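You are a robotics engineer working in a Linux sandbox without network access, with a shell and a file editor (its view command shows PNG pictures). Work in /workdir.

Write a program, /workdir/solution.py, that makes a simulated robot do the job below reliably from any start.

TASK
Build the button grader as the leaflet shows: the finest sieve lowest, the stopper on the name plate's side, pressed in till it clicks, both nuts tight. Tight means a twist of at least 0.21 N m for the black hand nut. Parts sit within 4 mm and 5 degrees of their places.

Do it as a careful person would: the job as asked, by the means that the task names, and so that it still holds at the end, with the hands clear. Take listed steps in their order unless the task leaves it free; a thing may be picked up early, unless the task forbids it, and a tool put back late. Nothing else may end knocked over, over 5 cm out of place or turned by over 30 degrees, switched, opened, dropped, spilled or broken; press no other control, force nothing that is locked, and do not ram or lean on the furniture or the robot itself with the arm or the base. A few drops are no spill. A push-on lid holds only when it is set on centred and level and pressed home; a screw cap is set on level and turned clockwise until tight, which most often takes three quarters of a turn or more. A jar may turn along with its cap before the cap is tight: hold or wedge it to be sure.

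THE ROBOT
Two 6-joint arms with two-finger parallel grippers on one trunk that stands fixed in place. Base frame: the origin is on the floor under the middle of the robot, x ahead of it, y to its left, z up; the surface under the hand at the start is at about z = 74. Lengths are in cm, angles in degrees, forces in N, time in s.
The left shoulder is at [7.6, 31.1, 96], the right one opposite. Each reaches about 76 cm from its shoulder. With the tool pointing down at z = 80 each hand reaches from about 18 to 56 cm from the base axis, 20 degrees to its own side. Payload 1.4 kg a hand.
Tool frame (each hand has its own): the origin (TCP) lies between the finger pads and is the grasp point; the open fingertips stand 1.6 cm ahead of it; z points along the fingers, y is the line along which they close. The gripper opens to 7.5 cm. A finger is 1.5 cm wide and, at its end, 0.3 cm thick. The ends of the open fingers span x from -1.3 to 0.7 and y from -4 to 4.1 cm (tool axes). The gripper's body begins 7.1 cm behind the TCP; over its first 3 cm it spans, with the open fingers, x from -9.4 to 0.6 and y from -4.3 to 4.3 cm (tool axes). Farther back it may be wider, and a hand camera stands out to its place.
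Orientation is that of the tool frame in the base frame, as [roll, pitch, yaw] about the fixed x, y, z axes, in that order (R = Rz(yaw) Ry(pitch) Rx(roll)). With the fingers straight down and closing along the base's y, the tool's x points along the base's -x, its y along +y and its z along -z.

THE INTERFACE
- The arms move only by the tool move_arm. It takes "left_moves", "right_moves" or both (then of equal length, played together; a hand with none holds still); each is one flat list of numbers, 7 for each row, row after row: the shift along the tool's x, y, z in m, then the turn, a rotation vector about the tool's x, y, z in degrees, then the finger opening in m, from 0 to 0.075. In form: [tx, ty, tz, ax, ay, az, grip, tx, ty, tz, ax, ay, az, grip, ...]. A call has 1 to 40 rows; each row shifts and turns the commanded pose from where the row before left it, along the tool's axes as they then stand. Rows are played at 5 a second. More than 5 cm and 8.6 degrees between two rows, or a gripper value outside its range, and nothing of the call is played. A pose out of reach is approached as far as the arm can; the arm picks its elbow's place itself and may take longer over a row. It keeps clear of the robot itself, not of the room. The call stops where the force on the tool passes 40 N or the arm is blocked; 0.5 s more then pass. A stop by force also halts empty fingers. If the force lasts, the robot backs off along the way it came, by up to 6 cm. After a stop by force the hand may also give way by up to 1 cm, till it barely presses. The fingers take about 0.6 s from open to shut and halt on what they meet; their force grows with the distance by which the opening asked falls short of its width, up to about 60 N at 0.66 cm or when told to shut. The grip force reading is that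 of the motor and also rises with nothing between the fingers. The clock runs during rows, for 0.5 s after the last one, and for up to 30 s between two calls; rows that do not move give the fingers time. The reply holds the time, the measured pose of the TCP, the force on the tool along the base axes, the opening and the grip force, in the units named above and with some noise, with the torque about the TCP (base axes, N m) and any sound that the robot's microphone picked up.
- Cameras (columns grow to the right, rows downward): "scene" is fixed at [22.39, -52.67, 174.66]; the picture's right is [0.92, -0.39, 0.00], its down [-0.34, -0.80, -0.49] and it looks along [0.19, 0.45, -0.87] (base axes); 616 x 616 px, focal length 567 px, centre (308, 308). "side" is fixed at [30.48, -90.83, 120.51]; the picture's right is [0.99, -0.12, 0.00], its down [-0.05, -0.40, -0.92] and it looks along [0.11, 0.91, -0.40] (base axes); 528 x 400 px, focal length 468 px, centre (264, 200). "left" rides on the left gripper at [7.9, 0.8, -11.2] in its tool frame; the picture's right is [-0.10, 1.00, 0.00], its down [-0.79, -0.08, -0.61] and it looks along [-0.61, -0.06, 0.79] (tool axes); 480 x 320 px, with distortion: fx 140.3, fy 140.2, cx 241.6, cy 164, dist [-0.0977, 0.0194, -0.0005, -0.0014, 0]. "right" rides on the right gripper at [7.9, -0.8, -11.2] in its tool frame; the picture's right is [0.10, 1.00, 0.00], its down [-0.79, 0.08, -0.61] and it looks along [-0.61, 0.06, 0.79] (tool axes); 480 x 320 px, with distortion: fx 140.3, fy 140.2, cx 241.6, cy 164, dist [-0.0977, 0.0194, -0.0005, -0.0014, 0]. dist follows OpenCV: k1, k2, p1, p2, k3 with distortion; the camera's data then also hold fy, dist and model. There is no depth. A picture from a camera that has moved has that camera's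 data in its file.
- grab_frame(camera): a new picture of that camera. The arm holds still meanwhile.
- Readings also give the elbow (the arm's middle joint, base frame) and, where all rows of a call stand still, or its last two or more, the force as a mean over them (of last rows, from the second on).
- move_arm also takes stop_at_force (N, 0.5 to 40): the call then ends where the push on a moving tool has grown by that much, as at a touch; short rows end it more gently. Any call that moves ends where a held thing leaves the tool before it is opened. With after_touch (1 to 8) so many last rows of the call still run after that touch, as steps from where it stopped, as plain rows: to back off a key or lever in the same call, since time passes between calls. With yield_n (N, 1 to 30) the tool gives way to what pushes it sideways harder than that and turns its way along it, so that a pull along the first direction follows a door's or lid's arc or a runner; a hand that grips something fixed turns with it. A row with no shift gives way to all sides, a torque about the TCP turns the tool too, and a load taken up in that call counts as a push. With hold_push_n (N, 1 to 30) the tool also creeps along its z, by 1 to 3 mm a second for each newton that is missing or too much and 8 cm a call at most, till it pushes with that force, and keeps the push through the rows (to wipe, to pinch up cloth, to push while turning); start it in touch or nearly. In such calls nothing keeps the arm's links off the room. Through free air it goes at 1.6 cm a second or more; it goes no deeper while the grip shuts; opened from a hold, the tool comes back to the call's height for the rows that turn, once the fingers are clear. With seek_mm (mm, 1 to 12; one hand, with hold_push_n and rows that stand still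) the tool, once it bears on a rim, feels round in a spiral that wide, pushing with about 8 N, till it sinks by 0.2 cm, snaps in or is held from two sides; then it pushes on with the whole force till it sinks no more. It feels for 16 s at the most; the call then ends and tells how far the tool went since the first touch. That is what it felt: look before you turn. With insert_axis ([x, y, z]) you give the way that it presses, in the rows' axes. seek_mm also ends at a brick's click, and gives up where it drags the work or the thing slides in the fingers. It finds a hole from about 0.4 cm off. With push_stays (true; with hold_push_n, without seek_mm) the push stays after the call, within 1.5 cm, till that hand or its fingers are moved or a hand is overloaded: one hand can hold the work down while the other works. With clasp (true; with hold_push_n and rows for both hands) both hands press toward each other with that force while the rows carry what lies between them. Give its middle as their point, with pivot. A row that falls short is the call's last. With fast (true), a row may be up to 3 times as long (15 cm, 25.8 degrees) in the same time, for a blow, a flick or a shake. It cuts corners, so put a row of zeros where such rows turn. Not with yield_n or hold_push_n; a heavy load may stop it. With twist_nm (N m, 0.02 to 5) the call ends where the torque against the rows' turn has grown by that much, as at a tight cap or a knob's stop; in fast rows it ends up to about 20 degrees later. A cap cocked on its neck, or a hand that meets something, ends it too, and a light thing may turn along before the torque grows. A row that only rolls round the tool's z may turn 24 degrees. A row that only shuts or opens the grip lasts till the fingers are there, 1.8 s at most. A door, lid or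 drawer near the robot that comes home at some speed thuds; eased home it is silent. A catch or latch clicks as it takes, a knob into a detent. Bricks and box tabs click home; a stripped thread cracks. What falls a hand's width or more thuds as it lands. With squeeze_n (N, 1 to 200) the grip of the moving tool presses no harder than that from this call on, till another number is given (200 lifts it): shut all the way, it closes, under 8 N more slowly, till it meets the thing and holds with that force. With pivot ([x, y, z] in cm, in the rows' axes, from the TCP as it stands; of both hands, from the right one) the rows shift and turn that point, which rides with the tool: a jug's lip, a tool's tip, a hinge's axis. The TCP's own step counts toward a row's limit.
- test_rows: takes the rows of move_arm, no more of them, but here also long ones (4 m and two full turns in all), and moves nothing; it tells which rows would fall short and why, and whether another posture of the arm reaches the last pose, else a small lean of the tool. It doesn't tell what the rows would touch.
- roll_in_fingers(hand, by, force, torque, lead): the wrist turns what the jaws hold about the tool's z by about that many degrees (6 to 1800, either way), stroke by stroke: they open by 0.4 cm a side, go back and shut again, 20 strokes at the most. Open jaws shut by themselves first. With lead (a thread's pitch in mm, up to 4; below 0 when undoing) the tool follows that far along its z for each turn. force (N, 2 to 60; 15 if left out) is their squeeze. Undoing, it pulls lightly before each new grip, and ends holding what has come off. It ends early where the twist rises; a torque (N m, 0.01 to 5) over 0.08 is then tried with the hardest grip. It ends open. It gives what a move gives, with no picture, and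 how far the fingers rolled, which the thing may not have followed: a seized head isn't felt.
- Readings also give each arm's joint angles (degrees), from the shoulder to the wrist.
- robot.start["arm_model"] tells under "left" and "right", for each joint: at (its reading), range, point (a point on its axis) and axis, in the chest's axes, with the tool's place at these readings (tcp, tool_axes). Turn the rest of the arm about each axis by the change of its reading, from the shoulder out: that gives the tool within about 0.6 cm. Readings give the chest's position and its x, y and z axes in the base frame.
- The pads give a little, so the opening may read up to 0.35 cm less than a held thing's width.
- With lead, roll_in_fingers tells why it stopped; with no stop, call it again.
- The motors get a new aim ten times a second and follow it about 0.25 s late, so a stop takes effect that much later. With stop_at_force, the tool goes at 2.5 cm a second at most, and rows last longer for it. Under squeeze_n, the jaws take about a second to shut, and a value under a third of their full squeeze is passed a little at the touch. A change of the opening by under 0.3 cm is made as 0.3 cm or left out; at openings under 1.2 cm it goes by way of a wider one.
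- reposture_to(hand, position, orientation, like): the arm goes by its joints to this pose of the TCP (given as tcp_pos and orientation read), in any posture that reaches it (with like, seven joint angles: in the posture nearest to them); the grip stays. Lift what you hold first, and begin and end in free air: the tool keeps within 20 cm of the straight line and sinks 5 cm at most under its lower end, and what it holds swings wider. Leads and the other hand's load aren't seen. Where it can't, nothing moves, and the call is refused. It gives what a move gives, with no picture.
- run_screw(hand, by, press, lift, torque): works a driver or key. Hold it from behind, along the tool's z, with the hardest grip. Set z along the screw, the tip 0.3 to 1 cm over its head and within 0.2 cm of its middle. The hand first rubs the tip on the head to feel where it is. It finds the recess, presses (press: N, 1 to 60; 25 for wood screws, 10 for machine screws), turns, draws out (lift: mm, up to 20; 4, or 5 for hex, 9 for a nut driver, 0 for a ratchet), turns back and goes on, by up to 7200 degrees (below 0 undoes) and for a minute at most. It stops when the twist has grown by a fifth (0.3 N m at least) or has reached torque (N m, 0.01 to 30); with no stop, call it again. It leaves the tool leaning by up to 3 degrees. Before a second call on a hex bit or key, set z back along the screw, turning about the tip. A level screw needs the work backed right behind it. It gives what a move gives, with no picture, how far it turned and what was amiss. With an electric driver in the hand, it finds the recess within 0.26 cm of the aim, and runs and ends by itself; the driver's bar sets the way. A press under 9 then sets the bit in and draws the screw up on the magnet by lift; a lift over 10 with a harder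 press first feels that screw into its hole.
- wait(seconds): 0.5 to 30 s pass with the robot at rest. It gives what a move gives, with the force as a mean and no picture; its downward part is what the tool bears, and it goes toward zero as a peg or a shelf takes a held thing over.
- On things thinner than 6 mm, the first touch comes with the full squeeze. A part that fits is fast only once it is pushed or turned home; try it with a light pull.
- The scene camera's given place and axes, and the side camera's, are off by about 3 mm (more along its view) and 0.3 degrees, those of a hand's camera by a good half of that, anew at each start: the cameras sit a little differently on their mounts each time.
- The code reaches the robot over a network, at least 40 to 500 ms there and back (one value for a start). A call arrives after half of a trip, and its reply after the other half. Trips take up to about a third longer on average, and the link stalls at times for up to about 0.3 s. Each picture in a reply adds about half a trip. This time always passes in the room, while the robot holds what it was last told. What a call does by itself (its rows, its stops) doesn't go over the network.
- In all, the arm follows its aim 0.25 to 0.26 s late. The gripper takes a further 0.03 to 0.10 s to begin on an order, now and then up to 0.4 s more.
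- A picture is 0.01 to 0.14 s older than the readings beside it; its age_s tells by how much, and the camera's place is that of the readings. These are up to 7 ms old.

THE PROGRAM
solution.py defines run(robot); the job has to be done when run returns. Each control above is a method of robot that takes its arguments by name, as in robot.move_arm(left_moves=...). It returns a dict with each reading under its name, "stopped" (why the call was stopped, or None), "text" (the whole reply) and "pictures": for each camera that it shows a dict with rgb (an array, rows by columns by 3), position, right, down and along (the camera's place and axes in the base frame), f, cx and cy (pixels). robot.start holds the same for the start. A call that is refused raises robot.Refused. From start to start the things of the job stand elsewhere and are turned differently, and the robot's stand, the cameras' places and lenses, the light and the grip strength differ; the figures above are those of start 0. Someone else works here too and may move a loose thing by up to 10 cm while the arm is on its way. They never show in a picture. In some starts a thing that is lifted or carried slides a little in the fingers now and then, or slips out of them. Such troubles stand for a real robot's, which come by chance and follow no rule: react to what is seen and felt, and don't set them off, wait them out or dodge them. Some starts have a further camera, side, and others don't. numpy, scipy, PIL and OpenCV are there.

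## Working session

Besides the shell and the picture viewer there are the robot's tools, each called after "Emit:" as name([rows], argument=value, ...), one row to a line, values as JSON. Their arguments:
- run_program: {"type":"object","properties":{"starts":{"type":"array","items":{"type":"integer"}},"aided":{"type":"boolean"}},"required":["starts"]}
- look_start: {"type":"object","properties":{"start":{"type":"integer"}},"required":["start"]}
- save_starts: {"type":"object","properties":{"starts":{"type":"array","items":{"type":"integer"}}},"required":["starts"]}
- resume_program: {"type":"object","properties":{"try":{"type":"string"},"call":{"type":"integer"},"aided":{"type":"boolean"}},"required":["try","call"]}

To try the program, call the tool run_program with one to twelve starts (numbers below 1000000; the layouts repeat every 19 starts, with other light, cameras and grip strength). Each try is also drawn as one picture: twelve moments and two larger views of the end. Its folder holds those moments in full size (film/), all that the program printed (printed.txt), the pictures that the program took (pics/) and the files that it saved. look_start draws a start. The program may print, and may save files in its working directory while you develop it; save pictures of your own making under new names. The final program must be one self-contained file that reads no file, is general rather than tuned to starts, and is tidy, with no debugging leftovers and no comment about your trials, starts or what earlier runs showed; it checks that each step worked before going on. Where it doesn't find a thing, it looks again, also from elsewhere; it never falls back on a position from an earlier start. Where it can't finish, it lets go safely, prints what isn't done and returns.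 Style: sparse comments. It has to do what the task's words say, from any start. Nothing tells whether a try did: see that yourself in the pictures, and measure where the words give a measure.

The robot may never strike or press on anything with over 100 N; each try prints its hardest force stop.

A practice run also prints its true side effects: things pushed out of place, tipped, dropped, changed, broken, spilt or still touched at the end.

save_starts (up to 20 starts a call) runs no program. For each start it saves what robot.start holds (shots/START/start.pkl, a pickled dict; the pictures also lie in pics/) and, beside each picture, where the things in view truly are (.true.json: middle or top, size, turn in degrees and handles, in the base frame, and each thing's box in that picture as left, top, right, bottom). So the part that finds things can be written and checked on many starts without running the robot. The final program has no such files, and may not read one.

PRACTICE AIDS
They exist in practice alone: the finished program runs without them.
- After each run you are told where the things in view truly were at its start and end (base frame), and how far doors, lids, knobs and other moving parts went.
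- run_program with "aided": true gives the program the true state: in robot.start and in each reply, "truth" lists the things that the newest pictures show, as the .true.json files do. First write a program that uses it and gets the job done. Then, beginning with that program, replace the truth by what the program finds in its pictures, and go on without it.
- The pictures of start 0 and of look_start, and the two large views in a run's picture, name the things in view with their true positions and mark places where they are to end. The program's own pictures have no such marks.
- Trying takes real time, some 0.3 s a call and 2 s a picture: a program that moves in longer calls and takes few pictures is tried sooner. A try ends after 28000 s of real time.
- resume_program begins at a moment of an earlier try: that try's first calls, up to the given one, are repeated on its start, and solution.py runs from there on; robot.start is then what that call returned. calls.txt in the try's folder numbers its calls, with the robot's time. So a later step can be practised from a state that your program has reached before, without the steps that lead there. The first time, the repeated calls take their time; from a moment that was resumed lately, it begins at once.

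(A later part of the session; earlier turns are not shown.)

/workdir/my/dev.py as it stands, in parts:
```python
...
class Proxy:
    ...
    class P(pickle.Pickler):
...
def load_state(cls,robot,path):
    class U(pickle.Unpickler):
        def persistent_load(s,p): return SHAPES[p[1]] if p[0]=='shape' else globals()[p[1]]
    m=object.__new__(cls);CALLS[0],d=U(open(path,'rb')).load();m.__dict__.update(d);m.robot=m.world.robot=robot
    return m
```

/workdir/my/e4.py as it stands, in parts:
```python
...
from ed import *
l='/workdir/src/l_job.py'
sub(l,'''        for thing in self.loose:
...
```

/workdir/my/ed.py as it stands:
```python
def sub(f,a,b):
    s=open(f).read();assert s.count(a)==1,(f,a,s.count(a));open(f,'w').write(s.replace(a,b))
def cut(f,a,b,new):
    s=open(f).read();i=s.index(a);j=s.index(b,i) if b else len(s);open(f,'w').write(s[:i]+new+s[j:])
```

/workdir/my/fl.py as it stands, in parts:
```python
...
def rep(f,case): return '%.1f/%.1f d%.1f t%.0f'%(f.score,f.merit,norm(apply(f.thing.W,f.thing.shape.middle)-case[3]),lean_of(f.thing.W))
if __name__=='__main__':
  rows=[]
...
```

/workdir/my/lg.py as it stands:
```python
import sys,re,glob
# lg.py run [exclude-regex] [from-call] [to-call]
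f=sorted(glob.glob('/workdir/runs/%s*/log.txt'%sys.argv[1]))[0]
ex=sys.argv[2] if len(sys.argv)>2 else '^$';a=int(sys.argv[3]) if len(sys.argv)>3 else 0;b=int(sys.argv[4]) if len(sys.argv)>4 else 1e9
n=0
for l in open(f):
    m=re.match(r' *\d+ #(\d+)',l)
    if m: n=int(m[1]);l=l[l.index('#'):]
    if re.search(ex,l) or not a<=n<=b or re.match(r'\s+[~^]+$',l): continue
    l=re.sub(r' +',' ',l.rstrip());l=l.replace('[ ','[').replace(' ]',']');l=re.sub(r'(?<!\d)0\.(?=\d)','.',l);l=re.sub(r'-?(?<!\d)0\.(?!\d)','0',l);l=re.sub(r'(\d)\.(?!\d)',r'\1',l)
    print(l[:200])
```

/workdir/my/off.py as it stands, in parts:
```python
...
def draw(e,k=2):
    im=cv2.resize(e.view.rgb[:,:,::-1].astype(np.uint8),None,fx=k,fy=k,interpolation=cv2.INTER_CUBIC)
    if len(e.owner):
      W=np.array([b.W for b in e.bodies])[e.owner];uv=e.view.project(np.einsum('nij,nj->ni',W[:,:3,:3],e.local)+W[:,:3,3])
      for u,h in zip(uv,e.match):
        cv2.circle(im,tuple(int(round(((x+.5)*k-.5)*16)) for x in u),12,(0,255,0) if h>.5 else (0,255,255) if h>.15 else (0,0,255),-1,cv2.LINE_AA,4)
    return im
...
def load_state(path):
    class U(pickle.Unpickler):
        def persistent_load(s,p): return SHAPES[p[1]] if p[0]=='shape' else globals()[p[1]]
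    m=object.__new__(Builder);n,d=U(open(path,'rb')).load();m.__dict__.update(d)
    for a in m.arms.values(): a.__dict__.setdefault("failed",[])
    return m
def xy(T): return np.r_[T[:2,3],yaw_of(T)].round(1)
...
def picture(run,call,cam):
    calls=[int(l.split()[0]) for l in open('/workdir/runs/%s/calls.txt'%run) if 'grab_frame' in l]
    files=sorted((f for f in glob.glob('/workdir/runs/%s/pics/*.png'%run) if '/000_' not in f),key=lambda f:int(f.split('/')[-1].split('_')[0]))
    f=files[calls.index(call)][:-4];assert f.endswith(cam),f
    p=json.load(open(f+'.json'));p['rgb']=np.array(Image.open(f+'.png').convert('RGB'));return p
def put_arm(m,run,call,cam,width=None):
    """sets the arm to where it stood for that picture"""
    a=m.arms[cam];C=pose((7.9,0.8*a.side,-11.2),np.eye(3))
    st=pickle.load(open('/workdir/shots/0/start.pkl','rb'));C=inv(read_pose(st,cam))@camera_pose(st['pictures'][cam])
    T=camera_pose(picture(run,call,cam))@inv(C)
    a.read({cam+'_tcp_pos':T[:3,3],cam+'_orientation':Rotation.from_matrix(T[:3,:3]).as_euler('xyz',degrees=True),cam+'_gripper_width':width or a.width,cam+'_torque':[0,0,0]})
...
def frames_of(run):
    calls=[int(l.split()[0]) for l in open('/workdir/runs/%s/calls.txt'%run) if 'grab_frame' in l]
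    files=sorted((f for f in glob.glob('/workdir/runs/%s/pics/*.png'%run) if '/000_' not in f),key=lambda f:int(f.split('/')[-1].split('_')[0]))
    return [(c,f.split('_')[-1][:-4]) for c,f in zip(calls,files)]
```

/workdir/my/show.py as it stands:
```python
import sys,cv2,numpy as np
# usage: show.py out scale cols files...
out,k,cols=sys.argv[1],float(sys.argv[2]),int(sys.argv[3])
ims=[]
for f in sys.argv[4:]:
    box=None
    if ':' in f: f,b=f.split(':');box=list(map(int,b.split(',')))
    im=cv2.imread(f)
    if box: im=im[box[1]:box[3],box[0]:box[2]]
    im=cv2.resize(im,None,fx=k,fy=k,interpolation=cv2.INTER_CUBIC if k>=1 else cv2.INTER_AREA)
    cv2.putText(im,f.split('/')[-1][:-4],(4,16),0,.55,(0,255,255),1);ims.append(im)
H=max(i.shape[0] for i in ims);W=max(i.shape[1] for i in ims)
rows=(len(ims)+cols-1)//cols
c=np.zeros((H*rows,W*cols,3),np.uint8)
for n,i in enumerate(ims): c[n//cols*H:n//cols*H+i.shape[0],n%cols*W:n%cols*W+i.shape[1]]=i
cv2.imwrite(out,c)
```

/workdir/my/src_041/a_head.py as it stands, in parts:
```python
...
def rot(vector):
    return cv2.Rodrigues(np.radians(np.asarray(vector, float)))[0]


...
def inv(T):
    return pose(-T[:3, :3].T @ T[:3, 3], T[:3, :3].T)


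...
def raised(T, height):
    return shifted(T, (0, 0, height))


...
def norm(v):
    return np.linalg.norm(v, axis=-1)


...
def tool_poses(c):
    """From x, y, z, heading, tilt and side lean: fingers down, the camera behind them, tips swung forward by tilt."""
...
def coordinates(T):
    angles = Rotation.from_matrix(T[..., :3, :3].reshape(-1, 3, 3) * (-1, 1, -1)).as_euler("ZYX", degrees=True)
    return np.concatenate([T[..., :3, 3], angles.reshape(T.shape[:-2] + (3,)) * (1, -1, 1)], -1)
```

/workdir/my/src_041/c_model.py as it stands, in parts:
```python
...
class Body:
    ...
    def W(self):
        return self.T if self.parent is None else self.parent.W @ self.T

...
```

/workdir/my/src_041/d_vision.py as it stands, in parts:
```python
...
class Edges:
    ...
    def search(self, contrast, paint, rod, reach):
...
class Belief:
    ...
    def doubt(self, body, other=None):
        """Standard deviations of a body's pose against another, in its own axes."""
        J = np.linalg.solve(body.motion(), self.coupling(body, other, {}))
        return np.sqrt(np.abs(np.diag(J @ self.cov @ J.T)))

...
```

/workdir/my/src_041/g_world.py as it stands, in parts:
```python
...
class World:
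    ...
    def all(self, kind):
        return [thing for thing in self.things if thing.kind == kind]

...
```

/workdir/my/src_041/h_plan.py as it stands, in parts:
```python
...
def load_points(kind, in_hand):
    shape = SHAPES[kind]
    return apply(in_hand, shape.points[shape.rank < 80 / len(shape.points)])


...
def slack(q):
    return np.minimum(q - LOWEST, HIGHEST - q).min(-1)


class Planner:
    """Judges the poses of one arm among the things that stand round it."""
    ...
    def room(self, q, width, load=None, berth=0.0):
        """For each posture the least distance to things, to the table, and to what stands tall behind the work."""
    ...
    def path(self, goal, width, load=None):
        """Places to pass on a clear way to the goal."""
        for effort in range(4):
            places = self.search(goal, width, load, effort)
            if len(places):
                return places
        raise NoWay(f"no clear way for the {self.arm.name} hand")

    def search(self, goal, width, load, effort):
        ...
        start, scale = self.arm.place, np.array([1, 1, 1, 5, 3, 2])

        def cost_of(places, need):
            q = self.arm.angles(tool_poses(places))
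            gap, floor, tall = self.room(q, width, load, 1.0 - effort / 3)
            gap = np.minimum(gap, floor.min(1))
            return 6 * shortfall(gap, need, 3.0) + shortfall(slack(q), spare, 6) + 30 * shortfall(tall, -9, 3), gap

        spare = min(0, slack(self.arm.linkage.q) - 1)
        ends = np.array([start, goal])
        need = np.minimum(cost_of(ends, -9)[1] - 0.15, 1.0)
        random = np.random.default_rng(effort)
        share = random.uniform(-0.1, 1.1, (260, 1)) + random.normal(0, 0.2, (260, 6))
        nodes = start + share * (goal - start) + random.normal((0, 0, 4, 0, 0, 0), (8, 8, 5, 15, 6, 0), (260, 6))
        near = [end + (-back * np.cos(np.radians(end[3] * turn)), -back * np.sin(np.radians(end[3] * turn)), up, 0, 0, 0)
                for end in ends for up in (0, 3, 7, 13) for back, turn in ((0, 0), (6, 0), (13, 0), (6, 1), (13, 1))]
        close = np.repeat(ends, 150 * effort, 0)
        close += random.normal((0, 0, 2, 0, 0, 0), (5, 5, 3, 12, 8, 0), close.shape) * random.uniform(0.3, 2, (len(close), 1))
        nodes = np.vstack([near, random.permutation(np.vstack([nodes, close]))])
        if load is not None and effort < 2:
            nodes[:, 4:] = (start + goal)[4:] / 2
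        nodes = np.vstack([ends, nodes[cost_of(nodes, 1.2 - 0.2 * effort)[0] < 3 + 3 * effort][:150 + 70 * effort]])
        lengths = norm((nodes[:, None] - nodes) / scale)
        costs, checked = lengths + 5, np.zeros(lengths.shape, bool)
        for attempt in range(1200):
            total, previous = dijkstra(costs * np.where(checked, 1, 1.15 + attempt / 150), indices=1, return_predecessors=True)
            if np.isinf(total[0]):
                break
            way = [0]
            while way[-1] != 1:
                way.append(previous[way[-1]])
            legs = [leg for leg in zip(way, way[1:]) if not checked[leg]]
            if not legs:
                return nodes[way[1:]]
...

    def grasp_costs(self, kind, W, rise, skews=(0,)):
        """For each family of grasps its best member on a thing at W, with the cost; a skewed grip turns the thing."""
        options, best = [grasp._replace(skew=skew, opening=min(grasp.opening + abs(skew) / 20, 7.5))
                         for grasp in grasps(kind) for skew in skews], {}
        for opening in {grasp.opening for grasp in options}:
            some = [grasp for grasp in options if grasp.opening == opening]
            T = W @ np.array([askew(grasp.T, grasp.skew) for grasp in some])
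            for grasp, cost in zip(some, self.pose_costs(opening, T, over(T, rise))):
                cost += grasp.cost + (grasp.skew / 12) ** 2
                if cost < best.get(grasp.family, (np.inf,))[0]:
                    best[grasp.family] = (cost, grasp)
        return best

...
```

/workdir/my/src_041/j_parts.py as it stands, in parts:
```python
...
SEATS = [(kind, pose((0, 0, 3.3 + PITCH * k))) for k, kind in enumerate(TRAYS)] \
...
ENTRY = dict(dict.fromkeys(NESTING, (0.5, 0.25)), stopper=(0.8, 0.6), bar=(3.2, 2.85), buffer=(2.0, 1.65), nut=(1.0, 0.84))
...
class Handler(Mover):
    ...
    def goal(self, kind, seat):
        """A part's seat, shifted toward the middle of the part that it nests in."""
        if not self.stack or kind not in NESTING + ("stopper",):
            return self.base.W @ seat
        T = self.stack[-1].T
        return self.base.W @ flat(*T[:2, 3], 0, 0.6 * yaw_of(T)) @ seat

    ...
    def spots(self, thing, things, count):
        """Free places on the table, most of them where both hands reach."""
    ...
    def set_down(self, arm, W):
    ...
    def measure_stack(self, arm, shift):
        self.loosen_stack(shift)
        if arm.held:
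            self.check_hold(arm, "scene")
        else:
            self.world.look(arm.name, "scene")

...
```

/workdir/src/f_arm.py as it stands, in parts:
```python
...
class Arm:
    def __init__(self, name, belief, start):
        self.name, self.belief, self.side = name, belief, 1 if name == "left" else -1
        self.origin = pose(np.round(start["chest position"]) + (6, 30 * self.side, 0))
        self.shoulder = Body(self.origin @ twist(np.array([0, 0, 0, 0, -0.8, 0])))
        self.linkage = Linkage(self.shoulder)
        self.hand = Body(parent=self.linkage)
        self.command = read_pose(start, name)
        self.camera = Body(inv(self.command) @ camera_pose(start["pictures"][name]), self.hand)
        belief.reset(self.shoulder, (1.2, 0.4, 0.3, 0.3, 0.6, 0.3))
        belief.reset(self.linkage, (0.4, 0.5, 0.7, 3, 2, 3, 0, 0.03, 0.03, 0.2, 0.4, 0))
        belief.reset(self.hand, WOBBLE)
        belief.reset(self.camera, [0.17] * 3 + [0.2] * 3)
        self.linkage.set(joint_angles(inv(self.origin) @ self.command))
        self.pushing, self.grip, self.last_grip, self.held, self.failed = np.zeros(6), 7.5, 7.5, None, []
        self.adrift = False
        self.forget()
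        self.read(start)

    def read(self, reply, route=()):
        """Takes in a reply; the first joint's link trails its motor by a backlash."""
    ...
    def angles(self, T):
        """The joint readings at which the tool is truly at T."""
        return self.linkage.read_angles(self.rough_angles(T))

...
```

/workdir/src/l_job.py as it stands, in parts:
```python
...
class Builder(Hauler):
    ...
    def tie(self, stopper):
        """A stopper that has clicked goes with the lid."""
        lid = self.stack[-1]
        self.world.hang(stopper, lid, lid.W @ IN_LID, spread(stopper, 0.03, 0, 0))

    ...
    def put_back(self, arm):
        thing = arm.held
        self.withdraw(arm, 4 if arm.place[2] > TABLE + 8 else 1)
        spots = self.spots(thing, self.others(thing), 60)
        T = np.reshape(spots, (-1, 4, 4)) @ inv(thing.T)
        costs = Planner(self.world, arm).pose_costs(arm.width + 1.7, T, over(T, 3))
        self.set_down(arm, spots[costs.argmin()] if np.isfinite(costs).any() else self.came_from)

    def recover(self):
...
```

View /tmp/a.png

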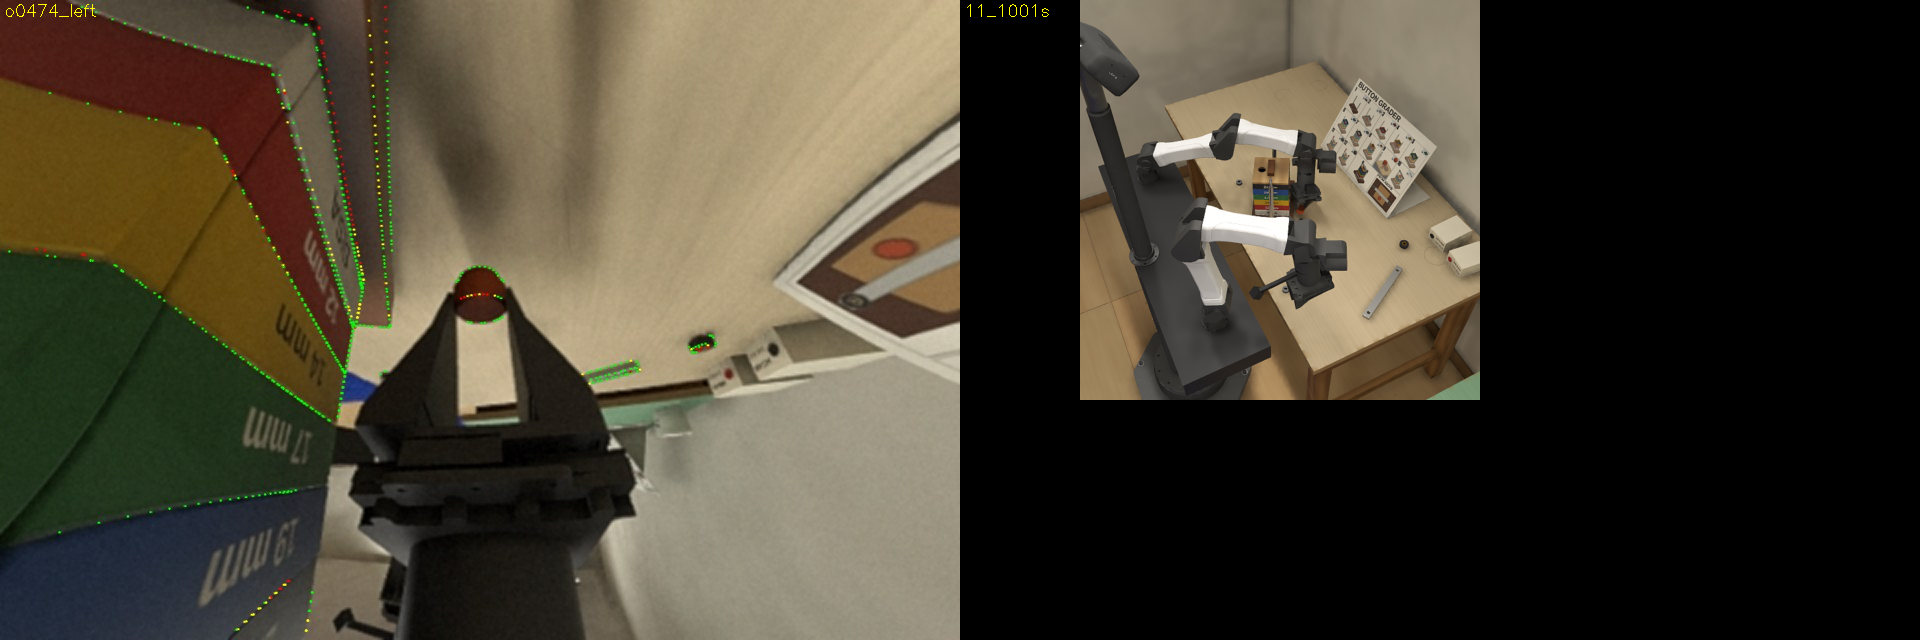

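```bash
cd /workdir && export OMP_NUM_THREADS=1 OPENBLAS_NUM_THREADS=1 && cat > my/t9.py <<'E'
exec(open('/workdir/my/off.py').read())
for s,n in (('044_start24/rec474','left'),('044_start25/rec530','left')):
    m=load_state('/workdir/runs/%s.pkl'%s);a=m.arms[n];th=a.held
    load=load_points(th.kind,th.T);p=Planner(m.world,a)
    kind,seat=SEATS[len(m.built)];goal=coordinates(raised(m.goal(kind,seat),ENTRY[kind][0]+1.2)@inv(th.T))
    print('start',a.place,'goal',goal,'q',a.angles(tool_poses(goal)))
    pl=np.linspace(a.place,goal,9);q=a.angles(tool_poses(pl));g,f,t=p.room(q,a.width,load,1.0);print('gap',g,'slack',slack(q),'tall',t)
    for effort in range(4):
        t0=time.time();r=p.search(goal,a.width,load,effort);print(effort,len(r),'%.1fs'%(time.time()-t0))
E
python3 my/t9.py
```

```text
start [  51.22   -1.06   80.6  -100.16   24.8     0.09] goal [ 38.87   9.1   97.68 -29.5   25.28   0.07] q [-32.8   10.69  94.5   49.66   2.78  -6.48]
gap [ 0.98 -1.17 -2.09 -2.12 -2.19 -1.7  -1.44 -1.05  0.47] slack [ 8.77 26.55 37.59 41.23 43.12 43.45 42.36 39.95 36.34] tall [12.9 14.9 16.9 19.9 21.9 23.9 25.9 26.9 28.9]
0 0 1.3s
1 0 9.9s
2 0 13.4s
3 0 14.6s
start [ 53.71  19.09  79.77 -49.12  45.38  -0.64] goal [ 44.46   0.51 101.6  -98.96  44.71  -0.99] q [-26.81  46.23  36.39  86.32 -41.6   67.91]
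gap [ 3.9   3.2   1.82  0.01 -1.18 -1.18 -0.67  0.76  1.3 ] slack [51.36 49.09 47.02 45.13 43.42 37.17 26.81 15.06 -0.32] tall [17.5  19.7  20.88 21.49 20.9  20.9  20.9  21.29 22.88]
0 0 1.2s
1 0 2.8s
2 0 4.4s
3 0 5.7s
```

```bash
cd /workdir && export OMP_NUM_THREADS=1 OPENBLAS_NUM_THREADS=1 && cat > /tmp/e.py <<'E'
exec(open('/workdir/my/ed.py').read())
f='/workdir/src/h_plan.py'
sub(f,"""        spare = min(0, slack(self.arm.linkage.q) - 1)
        ends = np.array([start, goal])
""","""        ends = np.array([start, goal])
        spare = min(0, slack(self.arm.linkage.q) - 1, max(slack(self.arm.angles(tool_poses(goal))) - 1, -3.5))
""")
sub(f,"np.vstack([near, random.permutation","np.vstack([near, self.arm.trail, random.permutation")
sub(f,"""            if len(places):
                return places
""","""            if len(places):
                self.arm.trail = np.linspace([self.arm.place, *places[:-1]], places, 4)[1:].reshape(-1, 6)
                return places
""")
sub(f,'''"""Places to pass on a clear way to the goal."""''','''"""Places to pass on a clear way to the goal; they are kept, since the way in is often the way out."""''')
f='/workdir/src/f_arm.py'
sub(f,"        self.adrift = False\n","        self.adrift, self.trail = False, np.zeros((0, 6))\n")
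sub('/workdir/my/off.py','a.__dict__.setdefault("failed",[])','a.__dict__.setdefault("failed",[]);a.__dict__.setdefault("trail",np.zeros((0,6)));a.__dict__.setdefault("adrift",False)')
sub('/workdir/my/dev.py','m.robot=m.world.robot=robot\n    return m','m.robot=m.world.robot=robot\n    for a in m.arms.values(): a.__dict__.setdefault("trail",np.zeros((0,6)));a.__dict__.setdefault("adrift",False)\n    return m')
E
python3 /tmp/e.py; cat > my/t9.py <<'E'
exec(open('/workdir/my/off.py').read())
for s,n in (('044_start24/rec474','left'),('044_start25/rec530','left')):
    m=load_state('/workdir/runs/%s.pkl'%s);a=m.arms[n];th=a.held
    if '24' in s:
        m0=load_state('/workdir/runs/044_start24/step7.pkl');a0=m0.arms[n];t0=time.time();pl=Planner(m0.world,a0).path(a.place+(0,0,.5,0,0,0),4.8);print(pl,time.time()-t0);a.trail=a0.trail
    load=load_points(th.kind,th.T);p=Planner(m.world,a)
    kind,seat=SEATS[len(m.built)];goal=coordinates(raised(m.goal(kind,seat),ENTRY[kind][0]+1.2)@inv(th.T))
    for effort in range(4):
        t0=time.time();r=p.search(goal,a.width,load,effort);print(effort,len(r),'%.1fs'%(time.time()-t0))
    print(r)
E
python3 my/t9.py
```

```text
[[  45.93   13.97  103.5   -28.64   23.46   -0.07]
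 [  57.23   12.44   88.17  -86.96   31.99    0.1 ]
 [  55.51    1.72   84.84  -75.1    32.22    0.09]
 [  51.22   -1.06   81.1  -100.16   24.8     0.09]] 1.0426361560821533
0 0 1.3s
1 0 11.4s
2 0 12.8s
3 0 14.5s
[]
0 3 0.7s
1 4 1.3s
2 3 2.7s
3 4 2.2s
[[ 56.35  10.73  91.43 -82.85  47.52  -0.88]
 [ 51.28   9.57 100.92 -80.83  50.87  -0.99]
 [ 45.18   0.93 103.26 -91.23  46.08  -0.99]
 [ 44.46   0.51 101.6  -98.96  44.71  -0.99]]
```

```bash
cd /workdir && export OMP_NUM_THREADS=1 OPENBLAS_NUM_THREADS=1 && cat > my/t9.py <<'E'
exec(open('/workdir/my/off.py').read())
s,n='044_start24/rec474','left'
m=load_state('/workdir/runs/%s.pkl'%s);a=m.arms[n];th=a.held
m0=load_state('/workdir/runs/044_start24/step7.pkl');a0=m0.arms[n];p0=Planner(m0.world,a0);pl=p0.path(a.place+(0,0,.5,0,0,0),4.8)
load=load_points(th.kind,th.T);p=Planner(m.world,a)
way=np.vstack([np.linspace(x,y,7)[:-1] for x,y in zip([a.place,*pl[::-1][1:]],pl[::-1][1:])])
for berth in (1,0):
    print(p.room(a.angles(tool_poses(way)),a.width,load,berth)[0]);print(p0.room(a0.angles(tool_poses(way)),a.width,None,berth)[0])
print(slack(a.angles(tool_poses(way))),slack(a0.angles(tool_poses(way))),a.linkage.error,a0.linkage.error,xy(m.base.W),xy(m0.base.W),sep='\n')
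E
python3 my/t9.py
```

```text
[0.98 1.2  1.41 1.49 1.56 1.76 1.98 1.73 1.24 1.64 2.84 3.51 4.22 2.99 1.8  1.66 2.13 0.9 ]
[1.01 1.21 1.41 1.52 1.59 1.81 2.03 1.7  1.23 1.72 2.88 3.6  4.31 3.03 1.74 1.53 1.97 1.71]
[0.98 1.2  1.41 1.49 1.56 1.76 1.98 1.73 1.24 1.64 2.84 3.51 4.22 2.99 1.8  1.66 2.13 0.9 ]
[1.01 1.21 1.41 1.52 1.59 1.81 2.03 1.7  1.23 1.72 2.88 3.6  4.31 3.03 1.74 1.53 1.97 1.71]
[ 8.77  9.75 10.98 12.4  13.94 15.55 17.19 17.05 16.18 14.55 12.04  8.44  3.22 21.38 26.45 27.43 25.8  22.01]
[ 8.7   9.79 11.11 12.61 14.22 15.9  17.59 17.38 16.44 14.74 12.16  8.48  3.14 21.58 26.74 27.76 26.16 22.39]
[ 0.07 -0.09  0.2  -0.3  -1.7   3.66  0.    0.04  0.02  0.24  0.8   0.  ]
[ 0.06 -0.08  0.19 -0.3  -1.69  3.66  0.    0.04  0.02  0.25  0.73  0.  ]
[  42.3    7.3 -119.3]
[  42.3    7.3 -119.3]
```

```bash
cd /workdir && export OMP_NUM_THREADS=1 OPENBLAS_NUM_THREADS=1 && cat > /tmp/e.py <<'E'
exec(open('/workdir/my/ed.py').read())
f='/workdir/src/h_plan.py'
sub(f,"np.vstack([near, self.arm.trail, random.permutation","np.vstack([near, random.permutation")
sub(f,"self.arm.trail = np.linspace([self.arm.place, *places[:-1]], places, 4)[1:].reshape(-1, 6)","self.arm.trail = np.array([self.arm.place, *places])[::-1]")
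cut(f,"        nodes = np.vstack([ends, nodes[cost_of","            total, previous","""        trail = self.arm.trail[:99 * (effort > 0)]
        nodes = np.vstack([goal, start, trail, nodes[cost_of(nodes, 1.2 - 0.2 * effort)[0] < 3 + 3 * effort][:150 + 70 * effort]])
        lengths = norm((nodes[:, None] - nodes) / scale)
        costs, checked = lengths + 5, np.zeros(lengths.shape, bool)
        legs = [(k + 1, k + 2) for k in range(len(trail))]
        for attempt in range(1200):
            for a, b in legs:
                places = np.linspace(nodes[a], nodes[b], int(lengths[a, b] / 1.2) + 3)
                least = np.min([0.3 * norm(places[:, :3] - end[:3]) + own for end, own in zip(ends, need)], 0)
                costs[a, b] = costs[b, a] = costs[a, b] + 1.2 * cost_of(places, np.minimum(least, 1.0 - 0.2 * effort))[0].sum()
                checked[a, b] = checked[b, a] = True
""")
cut(f,"            total, previous","    def grasp_costs","""            total, previous = dijkstra(costs * np.where(checked, 1, 1.15 + attempt / 150), indices=0, return_predecessors=True)
            if np.isinf(total[1]):
                break
            way = [1]
            while way[-1]:
                way.append(previous[way[-1]])
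            legs = [leg for leg in zip(way, way[1:]) if not checked[leg]]
            if not legs:
                return nodes[way[1:]]
        return []

""")
E
python3 /tmp/e.py; cat > my/t9.py <<'E'
exec(open('/workdir/my/off.py').read())
for s,n in (('044_start24/rec474','left'),):
    m=load_state('/workdir/runs/%s.pkl'%s);a=m.arms[n];th=a.held
    if '24' in s:
        m0=load_state('/workdir/runs/044_start24/step7.pkl');a0=m0.arms[n];t0=time.time();pl=Planner(m0.world,a0).path(a.place+(0,0,.5,0,0,0),4.8);print(pl,time.time()-t0);a.trail=a0.trail
    load=load_points(th.kind,th.T);p=Planner(m.world,a)
    kind,seat=SEATS[len(m.built)];goal=coordinates(raised(m.goal(kind,seat),ENTRY[kind][0]+1.2)@inv(th.T))
    for effort in range(4):
        t0=time.time();r=p.search(goal,a.width,load,effort);print(effort,len(r),'%.1fs'%(time.time()-t0))
    print(r)
E
python3 my/t9.py
```

```text
[[  45.93   13.97  103.5   -28.64   23.46   -0.07]
 [  57.23   12.44   88.17  -86.96   31.99    0.1 ]
 [  55.51    1.72   84.84  -75.1    32.22    0.09]
 [  51.22   -1.06   81.1  -100.16   24.8     0.09]] 1.676788330078125
0 0 1.3s
1 5 5.7s
2 5 7.1s
3 4 7.4s
[[ 55.51   1.72  84.84 -75.1   32.22   0.09]
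 [ 57.23  12.44  88.17 -86.96  31.99   0.1 ]
 [ 45.93  13.97 103.5  -28.64  23.46  -0.07]
 [ 38.87   9.1   97.68 -29.5   25.28   0.07]]
```

```bash
cd /workdir && cat > /tmp/e.py <<'E'
exec(open('/workdir/my/ed.py').read())
f='/workdir/src/l_job.py'
sub(f,"""        self.set_down(arm, spots[costs.argmin()] if np.isfinite(costs).any() else self.came_from)
""","""        if np.isfinite(costs).any():
            with contextlib.suppress(NoWay):
                return self.set_down(arm, spots[costs.argmin()])
        self.set_down(arm, self.came_from)
""")
E
python3 /tmp/e.py; cat > my/t12.py <<'E'
import re,glob,sys,numpy as np
np.set_printoptions(precision=2,suppress=True,linewidth=200)
num=lambda s:np.array([float(x) for x in s.split()])
for f in sorted(sum([glob.glob('/workdir/runs/%s_*/log.txt'%r) for r in sys.argv[1:]],[])):
    last=None;n=0;out=[]
    for l in open(f):
        if re.search(r' pick ',l): last=None;n=0
        m=re.search(r'#(\d+) +sight (\w+) \[(.*?)\].* hand \[(.*?)\]',l)
        if m:
            h=num(m[4]);n+=1
            if n<=2:
                d=h-(last if last is not None else 0)
                if np.abs(d[:3]).max()>0.45 or np.abs(d[3:]).max()>4: out.append('#%s %s n%d %s'%(m[1],m[2],n,d.round(1)))
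            last=h
    if out: print(f.split('/')[-2],*out)
E
python3 my/t12.py 032 034 041 | cut -c1-260
```

```text
032_start1 #188 black n2 [ 0.2 -0.1 -0.9 -0.8 -0.3  0.6] #299 lid n2 [ 0.  -0.1 -0.5 -0.5 -0.3  0.1]
032_start12 #135 green n2 [ 0.  -0.  -0.5 -0.5  0.3 -0. ]
032_start6 #290 black n1 [ 0.2 -0.4  0.3 -4.3  2.3  3.7]
032_start7 #170 green n2 [ 0.2 -0.  -0.4 -0.2 -4.3  0.3]
034_start0 #171 blue n2 [-0.1 -0.  -0.5 -0.8  0.2  0. ] #315 stopper n2 [ 0.  -0.6  0.4 -6.1 -0.  -0. ]
034_start1 #101 yellow n2 [ 0.1 -0.1 -0.8 -0.8 -0.7  0.3] #163 blue n2 [ 0.2 -0.1 -0.8 -0.8 -0.5  0.4]
041_start22 #134 green n2 [ 0.1 -0.  -0.5 -0.5 -0.6  0. ]
041_start24 #153 white n1 [-0.  -0.1 -1.  -2.3 -0.4 -2.3] #664 nut n1 [-0.4  0.2 -0.8 -0.1  0.7  0.3]
041_start31 #74 red n2 [ 0.  -0.1 -1.  -0.9  0.4  0.1] #323 lid n2 [ 0.  -0.  -0.5 -0.1 -0.8  0. ]
```

```bash
cd /workdir && python3 my/t11.py 044 | cut -c1-150; for s in 25 32; do python3 my/lg.py 044_start$s 'reach|STATE|turn|sight' | grep -E "stack true|== (lid|stop|bar|end)" | tail -8 | sed 's/\[-*9\.[0-9] [^]]*\]//' | cut -c1-200; done
```

```text
044_start21 max true 0.22 est 0.22 dx [0.   0.08 0.06 0.   0.   0.08] dy [ 0.    0.06 -0.08  0.    0.    0.06]
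044_start25 max true 0.32 est 0.32 dx [0.1  0.   0.   0.08 0.08 0.  ] dy [-0.02  0.    0.   -0.11 -0.11  0.  ]
044_start27 max true 0.14 est 0.22 dx [ 0.    0.02 -0.07  0.02 -0.1  -0.1 ] dy [0.   0.1  0.12 0.1  0.02 0.02]
044_start30 max true 0.10 est 0.10 dx [0.09 0.   0.   0.09 0.13 0.  ] dy [-0.04  0.    0.   -0.04  0.06  0.  ]
044_start32 max true 0.41 est 0.22 dx [-0.04  0.09  0.    0.19  0.09  0.19] dy [-0.09 -0.04  0.   -0.07 -0.04 -0.07]
[[ 0.03  0.04 -0.    0.08  0.04  0.03]
 [-0.03  0.02  0.01 -0.03 -0.01  0.  ]] [[0.05 0.04 0.04 0.06 0.08 0.09]
 [0.03 0.05 0.06 0.07 0.06 0.04]]
#491 stack true [44.3 2.4 81] [0 -.1] [0 -.2] [-.1 -.1] [0 0] [0 0] [-24.8 2.6] [0 .1] est [0 0] [0 -.1] [0 -.1] [0 0] [0 0] [0 .1] [0 .1]
#491 stack true [44.3 2.4 81] [0 -.1] [0 -.2] [-.1 -.1] [0 0] [0 0] [-24.8 2.6] [0 .1] est [0 0] [0 -.1] [0 -.1] [0 0] [0 0] [0 .1] [0 .1]
#495 == bar
#515 == bar
#543 == bar
#956 == end
#959 stack true [44.4 2.4 81] [0 0] [0 -.1] [0 0] [.1 .1] [.1 .2]  [.1 .3] est [0 -.1] [0 -.1] [0 -.1] [0 0] [0 0] [0 .1] [0 .1]
#966 stack true [44.4 2.4 81] [0 0] [0 -.1] [0 0] [.1 .1] [.1 .2]  [.1 .3] est [0 -.1] [0 -.1] [0 0] [0 0] [0 .1] [0 .2] [.1 .3]
#347 == stopper
#384 stack true [41.4 3.4 -112] [-.1 .1] [-.2 .1] [-.2 .1] [-.1 .1] [-.3 .1] [17.3 18] [-.2 .2] est [0 0] [-.1 .1] [-.1 .1] [-.1 .1] [-.2 .1] [-.1 .2] [-.1 .3]
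#391 stack true [41.4 3.4 -112] [-.1 0] [-.1 .1] [-.1 .1] [-.1 .1] [-.1 0] [17.3 18] [-.1 .1] est [0 0] [-.1 0] [-.1 .1] [-.1 0] [0 -.1] [0 0] [-.1 .1]
#395 == bar
#414 == bar
#725 == end
#728 stack true [41.5 3.4 -112] [-.1 0] [-.1 0] [-.1 0] [-.1 -.2] [0 -.2]  [-.1 -.4] est [0 0] [-.1 0] [-.1 0] [-.1 0] [0 -.1] [0 -.1] [-.1 0]
#731 stack true [41.5 3.4 -112] [-.1 0] [-.1 0] [-.1 0] [-.1 -.2] [0 -.2]  [-.1 -.4] est [0 0] [-.1 .1] [-.1 0] [-.1 0] [0 -.1] [0 -.1] [-.1 -.2]
```

```bash
cd /workdir && export OMP_NUM_THREADS=1 OPENBLAS_NUM_THREADS=1 && cat > my/t13.py <<'E'
exec(open('/workdir/my/off.py').read())
import os
num=lambda s:np.array([float(x) for x in s.split()])
def cases():
    for d in sorted(glob.glob('/workdir/runs/04[14]_*/step13.pkl')+glob.glob('/workdir/runs/04[5-9]_*/step13.pkl')):
        run=d.split('/')[-2];L=open('/workdir/runs/%s/log.txt'%run).read().split('STATE step13\n')
        n0=int(re.findall(r'#(\d+)',L[0])[-1]);l=[x for x in L[1].split('\n') if 'stack true' in x][0]
        t=[num(x) for x in re.findall(r'\[(.*?)\]',l.split('est')[0])];fr=[f for f in frames_of(run) if f[0]>n0][:2]
        if len(fr)==2 and len(t)==8: yield run,fr,t[0][2],np.array(t[1:])[[0,1,2,3,4,6]]
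def measure(run,fr,how):
    m=load_state('/workdir/runs/%s/step13.pkl'%run);put_arm(m,run,*fr[0],4.8);pics={c:picture(run,n,c) for n,c in fr}
    class R:
        def grab_frame(camera): return {'pictures':pics,'text':''}
    m.world.robot=R;arm=m.arms[fr[0][1]];m.tie(m.world.all('stopper')[0]);how(m,arm)
    return m,np.array([x.T[:2,3] for x in m.stack])[[0,1,2,3,4,6]]
def report(name,how,verbose=False):
    D=[];P=[]
    for run,fr,yaw,T in cases():
        m,E=measure(run,fr,how);R=rot((0,0,yaw))[:2,:2];D.append((E-T)@R.T);P.append((norm(T).max(),norm(E).max()))
        if verbose: print(run,'%.2f %.2f'%P[-1],D[-1][[0,3,5]].ravel())
    D=np.array(D);P=np.array(P);print(name,'mean',D.mean(0).T.ravel(),'rms lid %.3f all %.3f'%(np.sqrt((D[:,5]**2).sum(1).mean()),np.sqrt((D**2).sum(2).mean())),'under',np.sort(P[:,0]-P[:,1])[-4:])
if __name__=='__main__':
    report('0.15',lambda m,a:m.measure_stack(a,0.15))
    report('0.3',lambda m,a:m.measure_stack(a,0.3))
    report('0.3x2',lambda m,a:(m.measure_stack(a,0.3),m.measure_stack(a,0.3)),True)
E
time python3 my/t13.py
```

```text
0.15 mean [ 0.07  0.04  0.04  0.06  0.04  0.08 -0.05  0.01 -0.02 -0.01 -0.01 -0.01] rms lid 0.128 all 0.109 under [0.13 0.14 0.15 0.24]
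0.3 mean [ 0.07  0.04  0.04  0.06  0.04  0.08 -0.06  0.01 -0.01 -0.01 -0.   -0.01] rms lid 0.126 all 0.113 under [0.13 0.13 0.15 0.24]
041_start19 0.22 0.24 [ 0.24 -0.15  0.05  0.01  0.17  0.06]
041_start21 0.41 0.29 [ 0.04 -0.18  0.01 -0.1   0.07 -0.1 ]
041_start22 0.32 0.17 [ 0.21 -0.1   0.17  0.07  0.11  0.07]
041_start24 0.22 0.15 [ 0.1  -0.11  0.14  0.04  0.14 -0.05]
041_start27 0.14 0.13 [ 0.06 -0.14  0.09 -0.04  0.06 -0.05]
041_start28 0.30 0.22 [ 0.03 -0.08  0.   -0.03  0.06 -0.05]
041_start29 0.22 0.20 [ 0.06 -0.06  0.03  0.05  0.05  0.01]
041_start31 0.32 0.19 [ 0.03  0.08 -0.14 -0.08 -0.03  0.02]
041_start32 0.14 0.16 [ 0.08 -0.07  0.02  0.06 -0.06 -0.04]
041_start36 0.30 0.28 [0.14 0.04 0.1  0.03 0.11 0.06]
041_start37 0.28 0.25 [ 0.11 -0.09  0.21 -0.01  0.15  0.05]
044_start21 0.22 0.17 [ 0.03  0.02 -0.03 -0.    0.08  0.01]
044_start25 0.32 0.29 [ 0.07 -0.02  0.07 -0.08  0.01 -0.06]
044_start27 0.14 0.18 [-0.01 -0.04  0.    0.05 -0.04  0.05]
044_start32 0.41 0.18 [ 0.02 -0.07  0.18 -0.07  0.21 -0.11]
0.3x2 mean [ 0.08  0.04  0.04  0.06  0.04  0.07 -0.06  0.02 -0.01 -0.01 -0.   -0.01] rms lid 0.121 all 0.112 under [0.12 0.13 0.14 0.23]
real	1m24.015s
user	1m23.328s
sys	0m0.976s
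```

```bash
cd /workdir && export OMP_NUM_THREADS=1 OPENBLAS_NUM_THREADS=1 && cat > my/t14.py <<'E'
exec(open('/workdir/my/t13.py').read().split("if __name__")[0])
for run,fr,yaw,T in cases():
    m,E=measure(run,fr,lambda m,a:m.measure_stack(a,0.3));R=rot((0,0,yaw))[:2,:2];b=m.built
    print(run,fr[0][1],'err',(E-T)[5]@R.T,'bar',b[8].T[:2,3]@R.T,'nuts',*[(x.T[:2,3]-s[:2,3])@R.T for x,(k,s) in zip(b[11:],SEATS[11:])],'lean',m.base.W[:2,2]*57.3,'lid z %.2f'%b[6].T[2,3],'sd',m.belief.doubt(b[6],m.base)[:2])
    if run=='044_start32':
        cv2.imwrite('/tmp/a0.png',draw(m.belief.edges[0],3));cv2.imwrite('/tmp/a1.png',draw(m.belief.edges[1],5)[1000:1960,1100:1900])
E
python3 my/t14.py; python3 my/show.py /tmp/a.png 1 2 /tmp/a0.png /tmp/a1.png
```

```text
041_start19 left err [0.18 0.06] bar [-0.05 -0.03] nuts [0.1  0.05] [ 0.1  -0.01] lean [-0.08 -0.03] lid z 18.33 sd [0.02 0.02]
041_start21 left err [ 0.08 -0.1 ] bar [0.01 0.07] nuts [ 0.02 -0.03] [ 0.04 -0.01] lean [-0.07  0.05] lid z 18.32 sd [0.02 0.03]
041_start22 left err [0.13 0.06] bar [-0.07 -0.09] nuts [ 0.07 -0.01] [0.1  0.02] lean [-0.07 -0.05] lid z 18.32 sd [0.02 0.02]
041_start24 left err [ 0.15 -0.05] bar [ 0.07 -0.04] nuts [ 0.08 -0.04] [0.07 0.01] lean [-0.01 -0.02] lid z 18.33 sd [0.03 0.03]
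041_start27 left err [ 0.06 -0.05] bar [-0.02  0.09] nuts [ 0.04 -0.02] [0.05 0.01] lean [-0.05  0.01] lid z 18.31 sd [0.02 0.02]
041_start28 left err [ 0.06 -0.05] bar [-0.09 -0.06] nuts [ 0.05 -0.02] [ 0.06 -0.  ] lean [-0.01 -0.02] lid z 18.28 sd [0.02 0.02]
041_start29 left err [0.05 0.02] bar [-0.01 -0.02] nuts [ 0.05 -0.01] [ 0.04 -0.  ] lean [-0.06  0.02] lid z 18.34 sd [0.02 0.03]
041_start31 right err [-0.04  0.01] bar [ 0.04 -0.13] nuts [-0.09 -0.11] [-0.1  -0.02] lean [0.12 0.07] lid z 18.36 sd [0.03 0.03]
041_start32 left err [-0.05 -0.04] bar [0.11 0.03] nuts [ 0.01 -0.03] [ 0.06 -0.  ] lean [-0.07  0.02] lid z 18.32 sd [0.02 0.03]
041_start36 left err [0.12 0.06] bar [ 0.08 -0.05] nuts [ 0.08 -0.02] [ 0.11 -0.05] lean [-0.14  0.05] lid z 18.35 sd [0.02 0.02]
041_start37 right err [0.16 0.04] bar [ 0.06 -0.12] nuts [ 0.18 -0.03] [ 0.1  -0.03] lean [0.01 0.04] lid z 18.31 sd [0.03 0.03]
044_start21 left err [0.08 0.01] bar [0.03 0.03] nuts [-0.02  0.03] [0.02 0.03] lean [-0.07  0.01] lid z 18.32 sd [0.02 0.03]
044_start25 left err [ 0.01 -0.06] bar [-0.01  0.1 ] nuts [ 0.   -0.01] [ 0.04 -0.06] lean [-0.09  0.02] lid z 18.34 sd [0.02 0.02]
044_start27 left err [-0.04  0.05] bar [-0.07 -0.1 ] nuts [-0.   -0.01] [0.01 0.03] lean [-0.01 -0.  ] lid z 18.31 sd [0.02 0.03]
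044_start32 left err [ 0.22 -0.11] bar [ 0.06 -0.08] nuts [ 0.06 -0.03] [0.1 0. ] lean [-0.09  0.01] lid z 18.32 sd [0.02 0.03]
```

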